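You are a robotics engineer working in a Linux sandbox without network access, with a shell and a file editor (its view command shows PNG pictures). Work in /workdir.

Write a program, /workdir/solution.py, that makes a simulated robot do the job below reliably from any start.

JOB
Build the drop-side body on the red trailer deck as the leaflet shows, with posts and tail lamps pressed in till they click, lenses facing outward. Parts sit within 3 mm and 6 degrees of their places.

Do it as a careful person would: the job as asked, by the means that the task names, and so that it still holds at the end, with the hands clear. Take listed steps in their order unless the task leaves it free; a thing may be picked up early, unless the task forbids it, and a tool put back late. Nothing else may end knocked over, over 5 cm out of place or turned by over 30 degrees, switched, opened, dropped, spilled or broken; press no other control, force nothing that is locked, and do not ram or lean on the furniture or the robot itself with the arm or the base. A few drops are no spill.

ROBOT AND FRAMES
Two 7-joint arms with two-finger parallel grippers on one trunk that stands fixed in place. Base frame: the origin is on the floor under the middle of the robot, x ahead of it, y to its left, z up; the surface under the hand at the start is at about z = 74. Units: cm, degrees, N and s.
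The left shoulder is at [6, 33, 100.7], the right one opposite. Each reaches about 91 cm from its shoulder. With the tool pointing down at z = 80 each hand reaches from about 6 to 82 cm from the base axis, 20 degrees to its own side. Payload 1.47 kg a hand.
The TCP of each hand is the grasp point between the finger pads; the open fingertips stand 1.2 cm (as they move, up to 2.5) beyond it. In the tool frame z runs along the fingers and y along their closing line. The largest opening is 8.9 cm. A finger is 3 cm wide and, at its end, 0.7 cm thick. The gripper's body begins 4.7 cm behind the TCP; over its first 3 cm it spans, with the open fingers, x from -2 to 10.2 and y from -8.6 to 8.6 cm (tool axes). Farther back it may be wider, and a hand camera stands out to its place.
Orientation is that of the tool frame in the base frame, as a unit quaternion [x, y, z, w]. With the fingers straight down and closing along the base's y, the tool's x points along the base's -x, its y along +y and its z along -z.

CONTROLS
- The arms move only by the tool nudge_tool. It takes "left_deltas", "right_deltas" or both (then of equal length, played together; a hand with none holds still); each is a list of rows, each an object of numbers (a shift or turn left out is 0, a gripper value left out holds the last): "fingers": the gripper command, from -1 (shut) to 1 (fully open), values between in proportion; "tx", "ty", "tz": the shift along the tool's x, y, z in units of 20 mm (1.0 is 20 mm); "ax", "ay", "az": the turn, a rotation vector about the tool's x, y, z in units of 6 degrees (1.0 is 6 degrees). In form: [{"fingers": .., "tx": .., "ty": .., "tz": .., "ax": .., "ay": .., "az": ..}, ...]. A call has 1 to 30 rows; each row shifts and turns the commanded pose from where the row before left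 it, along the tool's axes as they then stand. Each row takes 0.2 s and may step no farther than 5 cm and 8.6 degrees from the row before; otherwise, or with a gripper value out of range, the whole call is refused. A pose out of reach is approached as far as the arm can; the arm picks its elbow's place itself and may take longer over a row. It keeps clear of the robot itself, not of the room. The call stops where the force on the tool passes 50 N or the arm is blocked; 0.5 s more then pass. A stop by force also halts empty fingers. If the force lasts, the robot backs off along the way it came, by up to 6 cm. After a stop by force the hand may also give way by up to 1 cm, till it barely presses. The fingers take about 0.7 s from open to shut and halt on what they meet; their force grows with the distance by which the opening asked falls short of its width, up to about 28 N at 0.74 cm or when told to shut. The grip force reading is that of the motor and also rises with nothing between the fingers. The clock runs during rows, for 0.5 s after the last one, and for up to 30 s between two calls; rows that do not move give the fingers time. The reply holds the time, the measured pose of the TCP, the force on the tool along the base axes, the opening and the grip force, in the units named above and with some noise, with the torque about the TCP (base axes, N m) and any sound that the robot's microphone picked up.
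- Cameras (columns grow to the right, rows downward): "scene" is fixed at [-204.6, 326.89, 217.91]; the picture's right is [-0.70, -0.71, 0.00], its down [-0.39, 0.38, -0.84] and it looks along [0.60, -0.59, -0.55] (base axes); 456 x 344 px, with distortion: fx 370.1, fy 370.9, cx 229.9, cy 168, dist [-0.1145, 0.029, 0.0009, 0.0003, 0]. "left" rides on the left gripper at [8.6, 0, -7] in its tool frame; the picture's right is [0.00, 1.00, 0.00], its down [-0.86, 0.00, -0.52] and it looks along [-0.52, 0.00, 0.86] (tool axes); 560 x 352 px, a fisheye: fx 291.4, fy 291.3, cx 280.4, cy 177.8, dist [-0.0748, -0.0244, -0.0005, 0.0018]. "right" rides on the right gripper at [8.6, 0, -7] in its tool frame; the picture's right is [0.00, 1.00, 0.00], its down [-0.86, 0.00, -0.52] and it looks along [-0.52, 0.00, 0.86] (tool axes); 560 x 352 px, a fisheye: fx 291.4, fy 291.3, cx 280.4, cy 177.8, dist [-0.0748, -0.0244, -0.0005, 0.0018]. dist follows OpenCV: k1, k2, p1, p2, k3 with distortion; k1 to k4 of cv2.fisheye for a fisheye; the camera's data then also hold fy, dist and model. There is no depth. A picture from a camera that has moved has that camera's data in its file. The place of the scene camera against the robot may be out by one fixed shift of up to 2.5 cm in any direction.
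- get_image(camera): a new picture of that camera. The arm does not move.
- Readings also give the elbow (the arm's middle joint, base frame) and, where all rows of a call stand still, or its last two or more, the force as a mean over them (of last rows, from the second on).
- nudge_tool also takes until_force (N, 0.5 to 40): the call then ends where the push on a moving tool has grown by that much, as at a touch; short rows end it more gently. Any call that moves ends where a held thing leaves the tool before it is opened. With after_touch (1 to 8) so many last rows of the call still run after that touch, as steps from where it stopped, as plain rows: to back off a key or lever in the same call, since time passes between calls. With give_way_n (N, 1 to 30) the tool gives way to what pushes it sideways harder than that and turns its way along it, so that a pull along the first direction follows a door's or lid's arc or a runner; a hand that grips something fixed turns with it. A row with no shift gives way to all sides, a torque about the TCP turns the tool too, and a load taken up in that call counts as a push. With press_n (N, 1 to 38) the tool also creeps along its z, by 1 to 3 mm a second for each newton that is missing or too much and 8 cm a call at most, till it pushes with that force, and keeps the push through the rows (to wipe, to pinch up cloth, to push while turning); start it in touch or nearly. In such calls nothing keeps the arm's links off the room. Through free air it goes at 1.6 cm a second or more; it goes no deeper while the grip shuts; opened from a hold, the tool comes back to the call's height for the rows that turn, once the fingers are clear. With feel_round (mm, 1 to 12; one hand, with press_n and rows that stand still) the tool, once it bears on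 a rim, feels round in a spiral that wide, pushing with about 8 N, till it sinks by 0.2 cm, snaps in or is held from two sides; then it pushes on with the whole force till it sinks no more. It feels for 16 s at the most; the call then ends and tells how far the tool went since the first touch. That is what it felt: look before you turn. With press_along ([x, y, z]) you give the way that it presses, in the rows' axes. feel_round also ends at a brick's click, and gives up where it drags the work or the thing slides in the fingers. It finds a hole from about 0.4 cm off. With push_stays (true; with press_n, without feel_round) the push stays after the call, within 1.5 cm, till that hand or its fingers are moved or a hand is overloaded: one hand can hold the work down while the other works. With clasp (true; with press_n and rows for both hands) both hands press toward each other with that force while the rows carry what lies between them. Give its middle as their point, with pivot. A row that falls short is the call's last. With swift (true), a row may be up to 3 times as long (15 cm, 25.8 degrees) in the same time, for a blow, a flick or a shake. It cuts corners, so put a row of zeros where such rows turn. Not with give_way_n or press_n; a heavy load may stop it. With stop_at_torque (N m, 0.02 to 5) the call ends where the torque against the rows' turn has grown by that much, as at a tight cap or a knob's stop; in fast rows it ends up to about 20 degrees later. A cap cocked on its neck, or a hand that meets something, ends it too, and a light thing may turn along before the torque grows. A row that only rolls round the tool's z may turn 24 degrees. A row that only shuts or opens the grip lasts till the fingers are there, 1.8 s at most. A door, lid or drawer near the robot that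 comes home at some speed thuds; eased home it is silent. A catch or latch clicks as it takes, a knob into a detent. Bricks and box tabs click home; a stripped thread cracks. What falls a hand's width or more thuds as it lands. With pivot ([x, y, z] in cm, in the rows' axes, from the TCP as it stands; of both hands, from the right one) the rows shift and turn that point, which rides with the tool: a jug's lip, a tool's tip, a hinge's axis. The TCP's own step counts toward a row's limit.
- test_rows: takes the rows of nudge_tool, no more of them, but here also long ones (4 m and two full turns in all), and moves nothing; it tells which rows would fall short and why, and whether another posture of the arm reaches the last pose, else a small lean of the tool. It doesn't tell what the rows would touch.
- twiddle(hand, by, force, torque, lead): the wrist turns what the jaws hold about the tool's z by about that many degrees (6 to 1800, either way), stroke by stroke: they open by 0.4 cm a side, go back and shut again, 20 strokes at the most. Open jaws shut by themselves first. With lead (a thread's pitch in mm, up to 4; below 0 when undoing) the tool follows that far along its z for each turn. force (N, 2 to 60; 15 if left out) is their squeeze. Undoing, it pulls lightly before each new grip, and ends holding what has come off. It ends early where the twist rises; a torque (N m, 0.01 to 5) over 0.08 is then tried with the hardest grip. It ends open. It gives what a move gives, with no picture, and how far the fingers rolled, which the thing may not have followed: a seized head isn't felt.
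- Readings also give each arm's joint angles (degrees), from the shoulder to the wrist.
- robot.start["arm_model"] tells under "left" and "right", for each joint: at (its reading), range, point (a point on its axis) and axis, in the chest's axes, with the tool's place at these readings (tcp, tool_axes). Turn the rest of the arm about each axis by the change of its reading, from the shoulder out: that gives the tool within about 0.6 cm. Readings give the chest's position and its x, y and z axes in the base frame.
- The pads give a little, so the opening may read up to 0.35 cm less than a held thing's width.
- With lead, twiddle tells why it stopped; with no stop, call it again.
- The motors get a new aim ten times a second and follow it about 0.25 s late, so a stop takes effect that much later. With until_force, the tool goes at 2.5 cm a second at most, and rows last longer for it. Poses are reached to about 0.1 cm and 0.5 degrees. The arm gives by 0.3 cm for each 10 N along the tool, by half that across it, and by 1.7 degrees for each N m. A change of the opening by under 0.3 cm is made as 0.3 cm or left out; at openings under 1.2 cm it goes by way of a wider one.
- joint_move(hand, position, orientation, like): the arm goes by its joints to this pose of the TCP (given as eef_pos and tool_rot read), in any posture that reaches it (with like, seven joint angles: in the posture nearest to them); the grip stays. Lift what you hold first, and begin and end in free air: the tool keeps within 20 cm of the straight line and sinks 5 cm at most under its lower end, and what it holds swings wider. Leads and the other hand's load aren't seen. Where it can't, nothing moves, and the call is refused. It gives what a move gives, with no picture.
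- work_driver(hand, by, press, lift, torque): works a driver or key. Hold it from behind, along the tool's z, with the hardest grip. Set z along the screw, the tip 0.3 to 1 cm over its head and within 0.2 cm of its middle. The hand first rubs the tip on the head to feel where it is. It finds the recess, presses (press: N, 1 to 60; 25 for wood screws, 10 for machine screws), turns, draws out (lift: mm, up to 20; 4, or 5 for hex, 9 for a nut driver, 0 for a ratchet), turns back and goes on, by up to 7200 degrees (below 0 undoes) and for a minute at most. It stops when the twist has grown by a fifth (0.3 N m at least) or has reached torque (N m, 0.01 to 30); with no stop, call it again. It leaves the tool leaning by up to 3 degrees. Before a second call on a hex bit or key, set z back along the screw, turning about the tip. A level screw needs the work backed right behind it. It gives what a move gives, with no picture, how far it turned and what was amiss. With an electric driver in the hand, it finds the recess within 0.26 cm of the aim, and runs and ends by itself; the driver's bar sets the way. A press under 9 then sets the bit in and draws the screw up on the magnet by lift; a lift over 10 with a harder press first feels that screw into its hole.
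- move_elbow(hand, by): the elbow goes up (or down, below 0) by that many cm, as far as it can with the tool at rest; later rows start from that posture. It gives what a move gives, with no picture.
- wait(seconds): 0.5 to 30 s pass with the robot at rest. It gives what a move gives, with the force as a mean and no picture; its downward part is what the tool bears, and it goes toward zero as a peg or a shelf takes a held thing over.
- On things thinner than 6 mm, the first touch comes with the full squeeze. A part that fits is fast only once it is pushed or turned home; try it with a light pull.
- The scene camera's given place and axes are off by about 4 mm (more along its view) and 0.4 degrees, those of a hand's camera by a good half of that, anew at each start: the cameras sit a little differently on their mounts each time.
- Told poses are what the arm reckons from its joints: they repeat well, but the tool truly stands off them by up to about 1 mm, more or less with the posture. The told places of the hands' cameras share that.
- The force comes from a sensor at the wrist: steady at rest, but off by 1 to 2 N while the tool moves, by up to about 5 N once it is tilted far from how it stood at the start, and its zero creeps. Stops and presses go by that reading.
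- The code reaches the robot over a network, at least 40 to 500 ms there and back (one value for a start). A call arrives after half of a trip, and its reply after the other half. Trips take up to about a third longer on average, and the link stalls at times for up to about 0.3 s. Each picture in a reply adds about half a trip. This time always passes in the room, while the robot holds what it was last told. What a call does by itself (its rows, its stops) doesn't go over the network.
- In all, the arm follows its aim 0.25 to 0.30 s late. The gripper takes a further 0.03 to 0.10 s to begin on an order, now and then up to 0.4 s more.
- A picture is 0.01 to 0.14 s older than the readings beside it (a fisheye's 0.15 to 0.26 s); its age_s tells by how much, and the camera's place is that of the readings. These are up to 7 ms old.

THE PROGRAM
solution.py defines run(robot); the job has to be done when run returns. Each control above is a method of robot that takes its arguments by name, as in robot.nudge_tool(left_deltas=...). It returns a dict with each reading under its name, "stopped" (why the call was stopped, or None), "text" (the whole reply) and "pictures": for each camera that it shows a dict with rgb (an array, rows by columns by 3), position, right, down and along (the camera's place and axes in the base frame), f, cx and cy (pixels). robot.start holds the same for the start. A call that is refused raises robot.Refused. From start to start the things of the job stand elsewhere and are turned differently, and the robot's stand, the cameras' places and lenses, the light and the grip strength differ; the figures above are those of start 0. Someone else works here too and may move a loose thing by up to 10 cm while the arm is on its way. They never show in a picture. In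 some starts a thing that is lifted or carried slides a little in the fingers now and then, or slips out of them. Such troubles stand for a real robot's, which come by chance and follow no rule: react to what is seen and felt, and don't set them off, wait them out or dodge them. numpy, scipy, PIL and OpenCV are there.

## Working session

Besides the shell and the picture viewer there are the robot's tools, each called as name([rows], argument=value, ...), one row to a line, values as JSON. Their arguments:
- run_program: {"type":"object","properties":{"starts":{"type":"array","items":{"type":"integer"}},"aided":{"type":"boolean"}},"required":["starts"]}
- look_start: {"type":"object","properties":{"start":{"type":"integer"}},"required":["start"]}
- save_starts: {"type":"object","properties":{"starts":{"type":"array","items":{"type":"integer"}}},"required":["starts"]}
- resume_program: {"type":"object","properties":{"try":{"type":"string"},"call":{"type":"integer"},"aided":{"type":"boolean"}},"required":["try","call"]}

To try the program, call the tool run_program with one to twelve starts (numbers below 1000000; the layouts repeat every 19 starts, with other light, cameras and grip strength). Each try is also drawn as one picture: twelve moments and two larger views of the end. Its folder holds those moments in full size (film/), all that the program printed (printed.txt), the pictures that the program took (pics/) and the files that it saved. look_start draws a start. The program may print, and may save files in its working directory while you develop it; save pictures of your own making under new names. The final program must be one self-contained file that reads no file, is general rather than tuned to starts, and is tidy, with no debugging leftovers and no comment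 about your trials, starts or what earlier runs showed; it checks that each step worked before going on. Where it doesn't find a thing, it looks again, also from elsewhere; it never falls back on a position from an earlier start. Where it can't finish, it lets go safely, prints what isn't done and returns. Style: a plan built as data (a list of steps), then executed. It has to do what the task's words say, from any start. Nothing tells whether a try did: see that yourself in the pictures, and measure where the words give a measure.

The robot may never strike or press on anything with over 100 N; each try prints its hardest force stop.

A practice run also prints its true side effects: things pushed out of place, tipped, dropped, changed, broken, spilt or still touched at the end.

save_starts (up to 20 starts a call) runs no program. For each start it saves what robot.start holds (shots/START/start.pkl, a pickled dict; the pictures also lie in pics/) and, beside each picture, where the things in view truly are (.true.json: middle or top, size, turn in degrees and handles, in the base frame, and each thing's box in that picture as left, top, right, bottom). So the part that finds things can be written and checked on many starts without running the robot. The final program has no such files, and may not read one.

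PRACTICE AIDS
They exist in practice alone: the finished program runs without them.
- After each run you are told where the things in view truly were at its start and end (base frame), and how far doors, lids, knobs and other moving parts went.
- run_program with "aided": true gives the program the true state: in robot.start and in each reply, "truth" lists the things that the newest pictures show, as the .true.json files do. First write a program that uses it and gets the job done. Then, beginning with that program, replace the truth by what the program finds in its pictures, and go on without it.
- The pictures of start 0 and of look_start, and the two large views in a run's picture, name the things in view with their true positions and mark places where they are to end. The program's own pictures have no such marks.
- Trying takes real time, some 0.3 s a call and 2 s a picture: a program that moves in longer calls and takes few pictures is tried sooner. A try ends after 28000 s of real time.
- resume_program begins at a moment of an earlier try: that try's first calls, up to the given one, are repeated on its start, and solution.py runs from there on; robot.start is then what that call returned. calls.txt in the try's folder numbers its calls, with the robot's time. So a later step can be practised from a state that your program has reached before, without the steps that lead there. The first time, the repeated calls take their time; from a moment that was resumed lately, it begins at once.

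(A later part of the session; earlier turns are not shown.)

```bash
cd /workdir; cat src/70_builder.py
```

```text
# ---------------------------------------------------------------- building

CLICK_FORCES = (26, 34)
ATTEMPTS = 12


class Builder:
    """Carries out the moves of the parts, and checks each."""

    def __init__(self, robot):
        left, right = arms = [Arm(robot, hand) for hand in HANDS]
        left.partner, right.partner = right, left
        self.bench = Bench(arms)
        self.pilot = Pilot(self.bench)
        self.scout = Scout(self.bench, self.pilot)
        self.dragged = np.zeros(3)

    # ---- holding and letting go

    def grasp(self, thing, move):
        """Brings the open hand to its grip and shuts it."""
        arm, grip = move.arm, move.grip
        if arm.partner.load is None:
            self.pilot.park(arm.partner)
        if abs(arm.opening - grip.opening) > 0.2:
            arm.set_fingers(grip.opening)
        self.pilot.travel(arm, hover(thing.T @ grip.tool))
        self.scout.confirm_part(arm.look(), thing)
        tool = thing.T @ grip.tool
        arrived = arm.slide(threshold(tool), tool, pace=1.0, until_force=7) or distance(arm.T, tool) < 0.25
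        if arrived:
            arm.set_fingers(0)
        if not (arrived and grip.closes_at(arm.opening)):
            self.withdraw(arm, grip.opening)
            raise Trouble("the fingers missed the %s" % thing.kind.name)

    @staticmethod
    def withdraw(arm, opening):
        arm.load = arm.grip = None
        arm.set_fingers(opening)
        arm.slide(threshold(arm.aim), hover(arm.aim), pace=1.5)

    def release(self, arm, parent):
        arm.load.put(arm.load.T, parent)
        self.withdraw(arm, arm.grip.opening)

    @staticmethod
    def adopt(move):
        """Of the symmetric ways to describe how the part is held, takes the one that this move has."""
        arm, part = move.arm, move.arm.load
        part.local, arm.grip = part.kind.twin_near(part.local, inverse(move.grip.tool)), move.grip

    # ---- the moves

    def take(self, part, move):
        arm, giver = move.arm, part.parent
        if part.kind is POLE and giver not in (move.arm.partner, self.bench.deck):
            self.scout.misfit(self.scout.side_view(arm, part), part)
        self.grasp(part, move)
        part.socket, part.seat = (giver, part.local) if isinstance(giver, Thing) else None, None
        off = six_of(inverse(arm.T) @ part.T @ move.grip.tool) * (1, 0, 1, 0, 1, 0)
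        part.put(arm.T @ twist(off) @ inverse(move.grip.tool), arm)
        arm.load, arm.grip, arm.took_at = part, move.grip, arm.T
        if isinstance(giver, Arm):
            self.withdraw(giver, giver.grip.opening)
            self.pilot.park(giver)
        else:
            arm.slide(moved(arm.aim, (part.kind.entry + 1.8 if giver is self.bench.deck else 3.0) * UP), pace=1.0)

    def offer(self, part, move):
        self.pilot.park(move.arm.partner)
        self.pilot.travel(move.arm, move.place @ move.grip.tool)
        self.scout.confirm_load(move.arm.look(), move.arm)

    def rest(self, part, move):
        arm = move.arm
        self.adopt(move)
        self.pilot.park(arm.partner)
        self.pilot.travel(arm, moved(move.place @ inverse(part.local), 2.5 * UP))
        self.scout.confirm_load(arm.look(), arm)
        goal = move.place @ inverse(part.local)
        arm.slide(moved(goal, 1.5 * UP), moved(goal, -0.5 * UP), pace=0.25, until_force=2.5)
        self.release(arm, None)
        part.put(moved(move.place, -0.04 * UP), None)

    def drag(self, holder, move):
        arm, by = move.arm, move.place[:3, 3] - holder.T[:3, 3]
        self.grasp(holder, move)
        start = arm.aim
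        arm.slide(moved(start, drag_corner(by)), moved(start, by), pace=0.5, until_force=12)
        by = (arm.T - start)[:3, 3] * (1, 1, 0)
        holder.put(moved(holder.T, by), None)
        self.dragged += by
        self.withdraw(arm, move.grip.opening)

    def sweep(self, part, move):
        arm, tool = move.arm, part.T @ move.grip.tool
        self.pilot.park(arm.partner)
        arm.set_fingers(0)
        self.pilot.travel(arm, hover(tool))
        if not arm.slide(threshold(tool), moved(tool, 0.5 * UP), moved(tool, -1.5 * UP), pace=0.4, until_force=2.5):
            arm.slide(moved(arm.aim, (move.place - part.T)[:3, 3]), pace=0.3, press_n=4, press_along=arm.downward)
        arm.slide(moved(arm.aim, 3 * UP), hover(moved(arm.aim, 2 * UP)), pace=1.5)
        part.put(move.place, None)
        part.lose()
        raise Trouble("the %s had to be pulled into the open" % part.kind.name)

    def seat(self, part, move):
        arm, deck, entry = move.arm, self.bench.deck, part.kind.entry
        self.adopt(move)
        self.pilot.park(arm.partner)
        for attempt in range(3):
            self.pilot.travel(arm, moved(deck.T @ move.seat @ inverse(part.local), (entry + 1.8) * UP))
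            view = arm.look()
            slid = self.scout.confirm_load(view, arm)
            self.scout.confirm(view, deck, (deck.T @ move.seat)[:3, 3])
            if part.kind.shape.radius > 5 and (slid or attempt or part.socket is None or part.kind is POLE):
                self.scout.confirm_from_side(arm)
            goal, part.socket = deck.T @ move.seat @ inverse(part.local), (deck, move.seat)
            if self.insert(arm, goal, part.kind):
                break
            arm.slide(moved(arm.aim, (goal[2, 3] + entry + 1.8 - arm.aim[2, 3]) * UP), pace=1.0)
        else:
            raise Trouble("the %s does not go in" % part.kind.name)
        if part.kind.clicks:
            self.press(arm, CLICK_FORCES)
        self.release(arm, deck)
        part.local = move.seat
        if part.kind.clicks and not arm.clicked:
            self.press_from_above(arm, part)
        self.check_seat(part, move)

    @staticmethod
    def insert(arm, goal, kind):
        """Lowers the part into its socket, feeling for it if it lands on the rim; True if it got low enough."""
        enough = min(0.9, 0.6 * kind.entry + 0.1 * kind.clicks)
        arm.slide(moved(goal, (kind.entry + 1.3) * UP), pace=1.0)
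        arm.clicked, height = False, np.inf
        while height - (arm.T[2, 3] - goal[2, 3]) > 0.3:
            arm.slide(moved(arm.aim, (goal[2, 3] - 0.6 - arm.aim[2, 3]) * UP), pace=0.3, until_force=5)
            height = arm.T[2, 3] - goal[2, 3]
            if height > enough:
                arm.slide(still=4, press_n=8, feel_round=4, press_along=arm.downward)
            if np.linalg.norm((arm.T - goal)[:2, 3]) > 0.55:
                break
            if arm.T[2, 3] - goal[2, 3] <= enough:
                return True
        return False

    @staticmethod
    def press(arm, forces):
        """Pushes down, harder each time, till a click is heard."""
        for force in forces:
            if not arm.clicked:
                arm.slide(moved(arm.aim, -2.0 * UP), pace=0.15, until_force=force)

    def press_from_above(self, arm, part):
        """Pushes a part home with the shut fingers."""
        top = carry(part.T, part.kind.shape.face_points)[:, 2].max()
        tool = moved(arm.aim, np.r_[part.T[:2, 3], top + 1.5] - carry(arm.aim, (0, 0, fingertip(0))))
        arm.set_fingers(0)
        self.pilot.travel(arm, tool)
        arm.slide(moved(tool, -2.0 * UP), pace=0.3, until_force=5)
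        self.press(arm, CLICK_FORCES)
        arm.slide(tool, hover(tool), pace=1.5)

    def check_seat(self, part, move):
        """Counts the part as fitted if it has clicked, or if the camera shows it in its place."""
        arm = move.arm
        if not (part.kind.clicks and arm.clicked):
            view = self.scout.side_view(arm, part) if part.kind is POLE else arm.look()
            if np.divide(self.scout.misfit(view, part), part.kind.slack).max() > 1 + 0.15 * part.refits:
                part.refits += 1
                raise Trouble("the %s does not sit right" % part.kind.name)
        part.local = part.seat = move.seat

    # ---- the plan

    def open_seats(self, step):
        return [seat for seat in step.seats if not any(thing.seat is seat for thing in self.bench.things)]

    def next_moves(self, step, shunned):
        """The part of this step that is to be moved next, and its moves."""
        loose = [thing for thing in self.bench.things if thing.kind is step.kind and thing.seat is None]
        for part in sorted(loose, key=lambda part: (not isinstance(part.parent, Arm), part.T[0, 3])):
            moves = plan_moves(self.bench, part, self.open_seats(step), shunned)
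            if moves:
                return part, moves
        for part in loose:
            moves = plan_sweep(self.bench, part) if part.parent is None else []
            if moves:
                return part, moves
        raise Impasse("no hand can bring a %s to its place" % step.kind.name)

    def persist(self, work, attempts=ATTEMPTS):
        """Does a piece of work, beginning anew after each trouble."""
        for _ in range(attempts):
            try:
                for thing in self.bench.things:
                    if thing.lost:
                        self.scout.find_again(thing)
                return work()
            except Trouble as trouble:
                reason = str(trouble)
                print("Trying again:", reason)
        raise Impasse(reason)

    def fit_part(self, step, shunned):
        """Fits one more part of the step."""
        wanting = len(self.open_seats(step))
        while len(self.open_seats(step)) >= wanting:
            part, moves = self.next_moves(step, shunned)
            for move in moves:
                shunned.append(move.grip)
                getattr(self, move.act)(self.bench.comb if move.act == "drag" else part, move)
                shunned.pop()

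    def return_comb(self):
        """Pushes the comb back to about where it stood."""
        while np.linalg.norm(self.dragged) > 2.5:
            shifts = [np.array([x, y, 0.0]) for x in range(0, 15) for y in range(-14, 15)]
            shifts = sorted((by for by in shifts if np.linalg.norm(self.dragged + by) < np.linalg.norm(self.dragged) - 1),
                            key=lambda by: np.linalg.norm(self.dragged + by))
            move, before = next(drags(self.bench, self.bench.comb, shifts), None), np.linalg.norm(self.dragged)
            if move is None:
                return
            self.drag(self.bench.comb, move)
            if np.linalg.norm(self.dragged) > before - 0.5:
                raise Trouble("the comb does not go back")

    def carry_out(self, step):
        while self.open_seats(step):
            self.persist(partial(self.fit_part, step, []))
        if not any(thing.parent is self.bench.comb for thing in self.bench.things):
            with suppress(Impasse):
                self.persist(self.return_comb, 3)

    def stand_back(self):
        """Lays down whatever a hand still holds, and takes both hands away."""
        for arm in self.bench.arms:
            with suppress(Trouble):
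                if arm.load is not None:
                    router = Router(self.bench, arm.load, [])
                    rests = (moves[0] for cost, moves in sorted(router.onward(arm, arm.grip), key=lambda option: option[0]))
                    for move in itertools.islice(filter(router.is_free, rests), 1):
                        self.rest(arm.load, move)
            with suppress(Trouble):
                if arm.load is not None:
                    arm.slide(moved(arm.aim, (TABLE_Z - arm.aim[2, 3]) * UP), pace=0.5, until_force=3)
                    self.release(arm, None)
            with suppress(Trouble):
                self.pilot.park(arm)


def run(robot):
    builder = Builder(robot)
    views = [View(arm.hand, robot.start["pictures"][arm.hand], arm.T, arm.mount, arm.balance)
             for arm in builder.bench.arms]
    try:
        builder.scout.survey(views)
        for step in PLAN:
            builder.carry_out(step)
    except (Impasse, Trouble, robot.Refused) as reason:
        print("Stopped: %s." % reason)
    builder.stand_back()
    for step in PLAN:
        if builder.open_seats(step):
            print("Not done: %d x %s." % (len(builder.open_seats(step)), step.kind.name))
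```

```bash
cd /workdir; cat src/10_geometry.py src/20_shapes.py
```

```text
"""Builds the drop-side body on the trailer deck, step by step as the leaflet shows.

Lengths are in cm, angles in degrees, forces in N.  A pose is a 4 x 4 matrix.
"""
import heapq
import itertools
from collections import defaultdict
from contextlib import suppress
from dataclasses import dataclass, replace
from functools import cached_property, lru_cache, partial

import cv2
import numpy as np
from scipy.spatial.transform import Rotation

HANDS = ("left", "right")
TABLE_Z = 74.0
UP = np.array([0.0, 0.0, 1.0])


# ---------------------------------------------------------------- poses

def pose(position=(0, 0, 0), rotation=None):
    T = np.eye(4)
    T[:3, 3] = position
    if rotation is not None:
        T[:3, :3] = rotation
    return T


def shift(x=0.0, y=0.0, z=0.0):
    return pose((x, y, z))


def rotation_of(vector):
    """The rotation matrix of a rotation vector in degrees."""
    return cv2.Rodrigues(np.radians(np.asarray(vector, float)))[0]


def vector_of(rotation):
    """The rotation vector, in degrees, of a rotation matrix or a pose."""
    return Rotation.from_matrix(rotation[:3, :3]).as_rotvec(degrees=True)


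def turn(x=0.0, y=0.0, z=0.0):
    return pose(rotation=rotation_of((x, y, z)))


def twist(six):
    return pose(six[:3], rotation_of(six[3:]))


def six_of(T):
    return np.r_[T[:3, 3], vector_of(T)]


def inverse(T):
    return np.linalg.inv(T)


def carry(T, points):
    return np.asarray(points, float) @ T[:3, :3].T + T[:3, 3]


def moved(T, by):
    """The pose T shifted along the base axes."""
    return pose(by) @ T


def unit(v):
    return v / (np.linalg.norm(v, axis=-1, keepdims=True) + 1e-12)


def distance(A, B):
    return float(np.linalg.norm(A[:3, 3] - B[:3, 3]))


def angle_between(A, B):
    cosine = (np.trace(A[:3, :3].T @ B[:3, :3]) - 1) / 2
    return float(np.degrees(np.arccos(np.clip(cosine, -1, 1))))


def heading(T):
    return float(np.degrees(np.arctan2(T[1, 0], T[0, 0])))


def between(A, B, share):
    """The pose a share of the way from A to B."""
    rotation = A[:3, :3] @ rotation_of(share * vector_of(A[:3, :3].T @ B[:3, :3]))
    return pose(A[:3, 3] + share * (B[:3, 3] - A[:3, 3]), rotation)


# ---------------------------------------------------------------- solids

(WOOD, BROWN, RED, AMBER, YELLOW, GREEN, BLUE, GREY, WHITE, BLACK, HOLE, STEEL, ANY) = range(13)


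def block(colour, x, y, z, frame=None):
    """A box between the given bounds; a single number stands for minus and plus that much."""
    bounds = np.array([(-b, b) if np.isscalar(b) else b for b in (x, y, z)], float)
    centre = pose(bounds.mean(axis=1))
    return (centre if frame is None else frame @ centre), np.ptp(bounds, axis=1) / 2, colour, False


def rod(colour, radius, z, frame=None):
    """A cylinder along the z axis of its frame."""
    return block(colour, radius, radius, z, frame)[:3] + (True,)


class Solids:
    """A set of boxes and cylinders, each with a frame, half sizes and a colour."""

    def __init__(self, frames, halves, colours, rounds):
        self.frames, self.halves, self.colours, self.rounds = frames, halves, colours, rounds

    @classmethod
    def of(cls, pieces):
        return cls(*(np.array(column) for column in zip(*pieces)))

    @classmethod
    def join(cls, sets):
        columns = ("frames", "halves", "colours", "rounds")
        return cls(*(np.concatenate([getattr(s, c) for s in sets]) for c in columns))

    def at(self, T):
        return Solids(T @ self.frames, self.halves, self.colours, self.rounds)

    def subset(self, which):
        return Solids(self.frames[which], self.halves[which], self.colours[which], self.rounds[which])

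    def gaps(self, points):
        """The signed distance of each point from each solid."""
        local = np.abs((points[None] - self.frames[:, None, :3, 3]) @ self.frames[:, :3, :3])
        if self.rounds.any():
            local[self.rounds, :, 0] = np.hypot(local[self.rounds, :, 0], local[self.rounds, :, 1])
            local[self.rounds, :, 1] = -1e3
        over = local - self.halves[:, None]
        outside = np.maximum(over, 0)
        return np.sqrt(np.einsum("ijk,ijk->ij", outside, outside)) + np.minimum(over.max(axis=2), 0)

    def bounds(self, margin=0.0):
        extents = np.einsum("nij,nj->ni", np.abs(self.frames[:, :3, :3]), self.halves) + margin
        return self.frames[:, :3, 3] - extents, self.frames[:, :3, 3] + extents

    def fill(self, origin, cell, counts):
        """Which points of a grid lie well inside the solids."""
        filled = np.zeros(counts, bool)
        firsts, ends = (np.clip(np.ceil((bound - origin) / cell), 0, counts).astype(int) for bound in self.bounds())
        for i in np.nonzero((ends > firsts).all(axis=1))[0]:
            cells = np.mgrid[tuple(map(slice, firsts[i], ends[i]))].reshape(3, -1)
            filled[tuple(cells)] |= self.subset([i]).gaps(origin + cells.T * cell)[0] < -0.2
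        return filled

    def meet(self, points, margin):
        """Whether any of the points comes nearer than the margin to any of the solids."""
        lows, highs = self.bounds(margin)
        near = ((highs > points.min(axis=0)) & (lows < points.max(axis=0))).all(axis=1)
        if not near.any():
            return False
        points = points[((points > lows[near].min(axis=0)) & (points < highs[near].max(axis=0))).all(axis=1)]
        return bool(len(points)) and bool((self.subset(near).gaps(points) < margin).any())

    def cast(self, origin, rays):
        """For each unit ray from the origin: the range, colour and normal of what it meets first."""
        offset = self.frames[:, :3, 3] - origin
        radius = np.linalg.norm(self.halves, axis=1)
        along = rays @ offset.T
        ray, solid = np.nonzero(((offset ** 2).sum(axis=1) - along ** 2 < radius ** 2) & (along > -radius))
        axes, half, is_round = self.frames[solid, :3, :3], self.halves[solid], self.rounds[solid]
        start = -np.einsum("nij,ni->nj", axes, offset[solid])
        way = np.einsum("nij,ni->nj", axes, rays[ray])
        way[np.abs(way) < 1e-9] = 1e-9
        enter, leave = (-np.sign(way) * half - start) / way, (np.sign(way) * half - start) / way
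        s, w = start[is_round, :2], way[is_round, :2]
        a, b = (w * w).sum(axis=1), (s * w).sum(axis=1)
        root = b * b - a * ((s * s).sum(axis=1) - half[is_round, 0] ** 2)
        spread = np.where(root > 0, np.sqrt(np.abs(root)), -1.0)
        enter[is_round, :2], leave[is_round, :2] = ((-b - spread) / a)[:, None], ((-b + spread) / a)[:, None]
        near = enter.max(axis=1)
        hits = np.nonzero((near < leave.min(axis=1)) & (near > 0))[0]
        hits = hits[np.argsort(-near[hits])]
        face = enter[hits].argmax(axis=1)
        normal = -np.sign(way[hits]) * np.eye(3)[face]
        curved = is_round[hits] & (face < 2)
        normal[curved] = unit((start[hits] + near[hits, None] * way[hits])[curved] * (1, 1, 0))
        ranges, colours, normals = np.full(len(rays), 1e4), np.full(len(rays), ANY), np.zeros((len(rays), 3))
        ranges[ray[hits]] = near[hits]
        colours[ray[hits]] = self.colours[solid[hits]]
        normals[ray[hits]] = np.einsum("nij,nj->ni", axes[hits], normal)
        return ranges, colours, normals


@dataclass
class Body:
    """Solids with points on their edges, to test for clearance."""
    solids: Solids
    points: np.ndarray

    @classmethod
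    def join(cls, bodies):
        return cls(Solids.join([body.solids for body in bodies]), np.vstack([body.points for body in bodies]))

    def at(self, T):
        return Body(self.solids.at(T), carry(T, self.points))

    def touches(self, other, margin=0.0):
        return other.solids.meet(self.points, margin) or self.solids.meet(other.points, margin)


def spaced(half, step):
    """The middles of equal pieces, about a step long, of the span from -half to half."""
    count = max(1, int(round(2 * half / step)))
    return (np.arange(count) + 0.5) * 2 * half / count - half


def sample_box(half, step):
    """Rows of point, direction and 0 for the edges; rows of point, normal and area for the faces."""
    edges, faces = [], []
    for a, b, c in ((0, 1, 2), (1, 2, 0), (2, 0, 1)):
        for along, sb, sc in itertools.product(spaced(half[a], step), (-1, 1), (-1, 1)):
            row = np.zeros(7)
            row[[a, b, c, 3 + a]] = along, sb * half[b], sc * half[c], 1
            edges.append(row)
        us, vs = spaced(half[b], 2.5 * step), spaced(half[c], 2.5 * step)
        area = 4 * half[b] * half[c] / (len(us) * len(vs))
        for side, u, v in itertools.product((-1, 1), us, vs):
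            row = np.zeros(7)
            row[[a, b, c, 3 + a, 6]] = side * half[a], u, v, side, area
            faces.append(row)
    return np.array(edges), np.array(faces)


def sample_rod(half, step):
    """As for a box, with -1 for the rims.  Points on the axis, with the radius, stand for the outline."""
    radius, length = half[0], half[2]
    edges = [(0, 0, z, 0, 0, 1, radius) for z in spaced(length, step)]
    edges += [(radius * np.cos(a), radius * np.sin(a), z, -np.sin(a), np.cos(a), 0, -1)
              for a in spaced(np.pi, min(step / radius, 0.6)) for z in (-length, length)]
    heights, around = spaced(length, 2.5 * step), spaced(np.pi, 0.8)
    area = 4 * np.pi * radius * length / (len(heights) * len(around))
    faces = [(radius * np.cos(a), radius * np.sin(a), z, np.cos(a), np.sin(a), 0, area)
             for a in around for z in heights]
    faces += [(ring * np.cos(a), ring * np.sin(a), z, 0, 0, np.sign(z), np.pi * radius ** 2 / len(around) / 2)
              for ring in (0.45 * radius, 0.87 * radius) for a in around for z in (-length, length)]
    return np.array(edges, float), np.array(faces, float)


def carry_samples(T, rows):
    return np.c_[carry(T, rows[:, :3]), rows[:, 3:6] @ T[:3, :3].T, rows[:, 6:]]


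class Shape:
    """The model of one thing: its solids, and points sampled along their edges and over their faces."""

    def __init__(self, solids, edges, faces):
        self.solids, self.edges, self.faces = solids, edges, faces
        self.edge_points, self.edge_ways, (self.edge_radii, self.edge_steps) = edges[:, :3], edges[:, 3:6], edges[:, 6:].T
        self.face_points, self.face_normals = faces[:, :3], faces[:, 3:6]
        self.face_areas, self.face_colours = faces[:, 6], faces[:, 7].astype(int)
        self.centre = (self.face_points.min(axis=0) + self.face_points.max(axis=0)) / 2
        self.radius = np.linalg.norm(self.face_points - self.centre, axis=1).max()

    @classmethod
    def of(cls, pieces, step):
        solids, edges, faces = Solids.of(pieces), [], []
        for frame, half, colour, is_round in pieces:
            edge, face = (carry_samples(frame, rows) for rows in (sample_rod if is_round else sample_box)(half, step))
            edges.append(np.c_[edge, np.full(len(edge), step)])
            faces.append(np.c_[face, np.full(len(face), colour)])
        edges, faces = np.vstack(edges), np.vstack(faces)
        return cls(solids, edges[(solids.gaps(edges[:, :3]).min(axis=0) > -0.01) | (edges[:, 6] > 0)],
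                   faces[solids.gaps(faces[:, :3] + 0.004 * faces[:, 3:6]).min(axis=0) > 0])

    @classmethod
    def group(cls, members):
        """One shape of several, each given with its pose."""
        return cls(Solids.join([shape.solids.at(T) for shape, T in members]),
                   np.vstack([carry_samples(T, shape.edges) for shape, T in members]),
                   np.vstack([carry_samples(T, shape.faces) for shape, T in members]))

    @cached_property
    def body(self):
        cells = np.unique(np.floor(self.edge_points / 0.45), axis=0, return_index=True)[1]
        return Body(self.solids, self.edge_points[cells])


# ---------------------------------------------------------------- the shapes of the kit

# The deck's frame lies in the middle of its top, with x toward the tail lamps.  Every part's frame
# lies where the part bears when it is fitted, with z up.  A holder's frame lies on the table.
DECK_HEIGHT = 4.6
POST_HEIGHT = 5.2
POCKET_DEPTH = 0.82
CRADLE_HEIGHT = 6.92
POST_HOLES = [(x, y) for x in (-16, 0, 16) for y in (-8, 8)]
LAMP_SLOTS = [(19.8, -5.5), (19.8, 5.5)]
ALONG_X = turn(y=90)
BOTH_SIDES = (np.eye(4), turn(z=180))
UPSIDE_DOWN = shift(z=4.6) @ turn(y=180)  # of a panel


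def ledge_pieces():
    """The front ledge with its two pockets, and the rear one with its two slots."""
    rims = [((-22.18, -21.45), 7.0), ((-18.45, -17.05), 7.0), ((-21.45, -18.45), (-7.0, -5.32)),
            ((-21.45, -18.45), (0.52, 3.75)), ((-21.45, -18.45), (5.3, 7.0)),
            ((-21.45, -20.75), (3.75, 5.3)), ((-19.2, -18.45), (3.75, 5.3))]
    return ([block(GREY, x, y, (-POCKET_DEPTH, 0)) for x, y in rims]
            + [block(GREY, (-22.18, -17.05), 7.0, (-1.75, -POCKET_DEPTH)), block(GREY, (17.05, 21.18), 8.5, (-1.75, 0))]
            + [block(HOLE, 0.24, 0.55, (0, 0.012), shift(x, y)) for x, y in LAMP_SLOTS])


def deck_shape():
    return Shape.of([block(RED, 17.05, 9.08, (-1.75, 0)), block(WOOD, 15.2, 7.19, (0, 0.012)),
                     block(ANY, 16.0, 6.0, (-DECK_HEIGHT, -1.75))] + ledge_pieces()
                    + [block(HOLE, 0.49, 0.49, (0, 0.012), shift(x, y)) for x, y in POST_HOLES], 0.2)


def post_shape():
    ribs = [block(RED, 0.27, 0.27, (0, POST_HEIGHT), shift(x, y)) for x in (-0.53, 0.53) for y in (-0.53, 0.53)]
    return Shape.of(ribs + [block(RED, 0.38, 0.38, (0, POST_HEIGHT)), block(RED, 0.42, 0.42, (-1.1, 0)),
                            block(RED, 0.33, 0.33, (-1.3, -1.1)), rod(STEEL, 0.25, (POST_HEIGHT, 6.2))], 0.12)


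def panel_shape(colour, crest=False, stripes=False):
    pieces = [block(colour, 6.9, 0.3, (0, 4.6)), block(colour, 7.55, 0.2, (0, 4.6))]
    if crest:
        pieces.append(block(colour, 5.45, 0.23, (4.6, 6.8)))
        pieces += [block(colour, (-0.7, 0), 0.23, 1.3, side @ shift(6.2, 0, 5.7) @ turn(y=-34.3)) for side in BOTH_SIDES]
    if stripes:
        pieces.append(block(ANY, 6.4, 0.31, (0.5, 4.1)))
    return Shape.of(pieces, 0.2)


def bow_shape():
    outline = [(0, 6.65), (3.0, 6.5), (5.8, 6.1), (7.0, 5.6), (7.75, 4.7), (8.0, 3.6), (8.0, 1.3)]
    pieces = []
    for side in BOTH_SIDES:
        for (x0, z0), (x1, z1) in zip(outline, outline[1:]):
            slope = np.degrees(np.arctan2(z0 - z1, x1 - x0))
            pieces.append(block(STEEL, (-0.05, np.hypot(x1 - x0, z1 - z0) + 0.05), 0.5, 0.27,
                                side @ shift(x0, 0, z0) @ turn(y=slope)))
        pieces += [rod(STEEL, 0.7, (0, 1.3), side @ shift(8.0)), block(STEEL, (0.5, 0.75), 0.5, (6.85, 8.0), side)]
    return Shape.of(pieces, 0.15)


def pole_shape():
    return Shape.of([rod(STEEL, 0.41, 17.3, ALONG_X)]
                    + [rod(BLACK, 0.56, (17.3, 17.8), side @ ALONG_X) for side in BOTH_SIDES], 0.2)


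def lamp_shape():
    lenses = [block(colour, (0.5, 0.7), 0.48, (0.06, 1.56), shift(0, y))
              for colour, y in ((RED, -1.05), (AMBER, 0), (RED, 1.05))]
    return Shape.of(lenses + [block(BLACK, 0.5, 1.7, (0, 1.62)), block(BLACK, 0.19, 0.5, (-1.02, 0))], 0.1)


def toolbox_shape():
    latches = [block(ANY, 1.44, 0.27, (1.55, 2.7), shift(0, y)) for y in (-1.6, 1.6)]
    return Shape.of([block(GREEN, 1.33, 2.75, (0, 2.5)), block(GREEN, 1.39, 2.8, (2.5, 3.05))] + latches, 0.15)


def extinguisher_shape():
    return Shape.of([rod(RED, 0.66, (0, 1.3)), rod(STEEL, 0.67, (1.3, 2.43)), rod(RED, 0.66, (2.43, 3.1)),
                     rod(RED, 0.56, (3.1, 3.4)), rod(RED, 0.4, (3.4, 3.7)), rod(BLACK, 0.28, (3.7, 4.28))], 0.1)


def comb_shape():
    teeth = [block(BROWN, 0.8, 0.2, (0.8, 2.2), shift(x, 3.3 * slot + y))
             for x in (-5.8, 5.8) for slot in np.arange(6) - 2.5 for y in (-0.54, 0.54)]
    return Shape.of([block(BROWN, 7.03, 9.7, (0, 0.8))] + teeth, 0.25)


def pole_rest_shape():
    forks = [block(BROWN, 0.6, (0.5, 1.0), (2.95, 3.9), shift(x) @ side) for x in (-10, 10) for side in BOTH_SIDES]
    return Shape.of([block(BROWN, 11.0, 1.5, (0, 0.6))] + forks
                    + [block(BROWN, 0.6, 1.0, (0.6, 2.95), shift(x)) for x in (-10, 10)], 0.25)


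def board_shape(x, y, height):
    return Shape.of([block(BROWN, x, y, (0, height))], 0.25)


def lamp_block_shape():
    return Shape.of([block(BROWN, 1.98, 3.6, (0, 1.5))]
                    + [block(HOLE, 0.57, 0.3, (1.5, 1.512), shift(0, y)) for y in (-2, 2)], 0.2)


def leaflet_shape():
    return Shape.of([block(WHITE, (0, 0.3), 21.0, (0, 29.8), shift(z=0.6) @ turn(y=29)),
                     block(ANY, (0.4, 15.0), 15.0, (0, 0.3))], 0.6)


# ---------------------------------------------------------------- the gripper

WIDE_OPEN = 8.9
HALF_FINGER = 1.5
DOWN = turn(y=180)


def fingertip(opening):
    """How far the fingertips stand beyond the TCP."""
    return float(np.interp(opening, (2.7, 4.3, 5.8, 7.4, WIDE_OPEN), (2.5, 2.35, 2.1, 1.7, 1.2)))


def finger_pieces(opening, shut_to=None):
    """The fingers with their links and the palm; with shut_to, all the room that they sweep in shutting."""
    shut_to = opening if shut_to is None else shut_to
    tip, inner, outer = fingertip(shut_to), shut_to / 2, opening / 2
    return ([block(BLACK, HALF_FINGER, (inner, outer + 0.7), (tip - 1.6, tip), side) for side in BOTH_SIDES]
            + [block(BLACK, HALF_FINGER, (inner, outer + 1.3), (tip - 4.4, tip - 1.6), side) for side in BOTH_SIDES]
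            + [block(BLACK, 1.6, (inner + 0.3, outer + 2.8), (tip - 6.4, tip - 4.4), side) for side in BOTH_SIDES]
            + [block(BLACK, 2.0, outer + 4.3, (-9.0, tip - 6.4))])


def housing_pieces():
    """The gripper's housing, its camera and the wrist."""
    return [block(ANY, 3.6, 5.4, (-17.0, -7.0)), block(ANY, (-5.9, -3.0), 1.8, (-12.0, -7.8)),
            block(ANY, (3.0, 10.9), 2.4, (-10.6, -6.3)), rod(ANY, 4.8, (-30.0, -17.0))]


@lru_cache(maxsize=None)
def hand_body(opening, shut_to=None):
    """The room that a hand needs: itself with a margin that is narrow at the fingers and wider behind them."""
    pieces = finger_pieces(opening, shut_to) + housing_pieces()
    margins = [0.1] * 4 + [0.3] * 2 + [0.6] * (len(pieces) - 6)
    shape = Shape.of([(frame, half + margin, colour, is_round)
                      for (frame, half, colour, is_round), margin in zip(pieces, margins)], 1.0)
    return Body(shape.solids, np.vstack([shape.edge_points, shape.face_points]))
```

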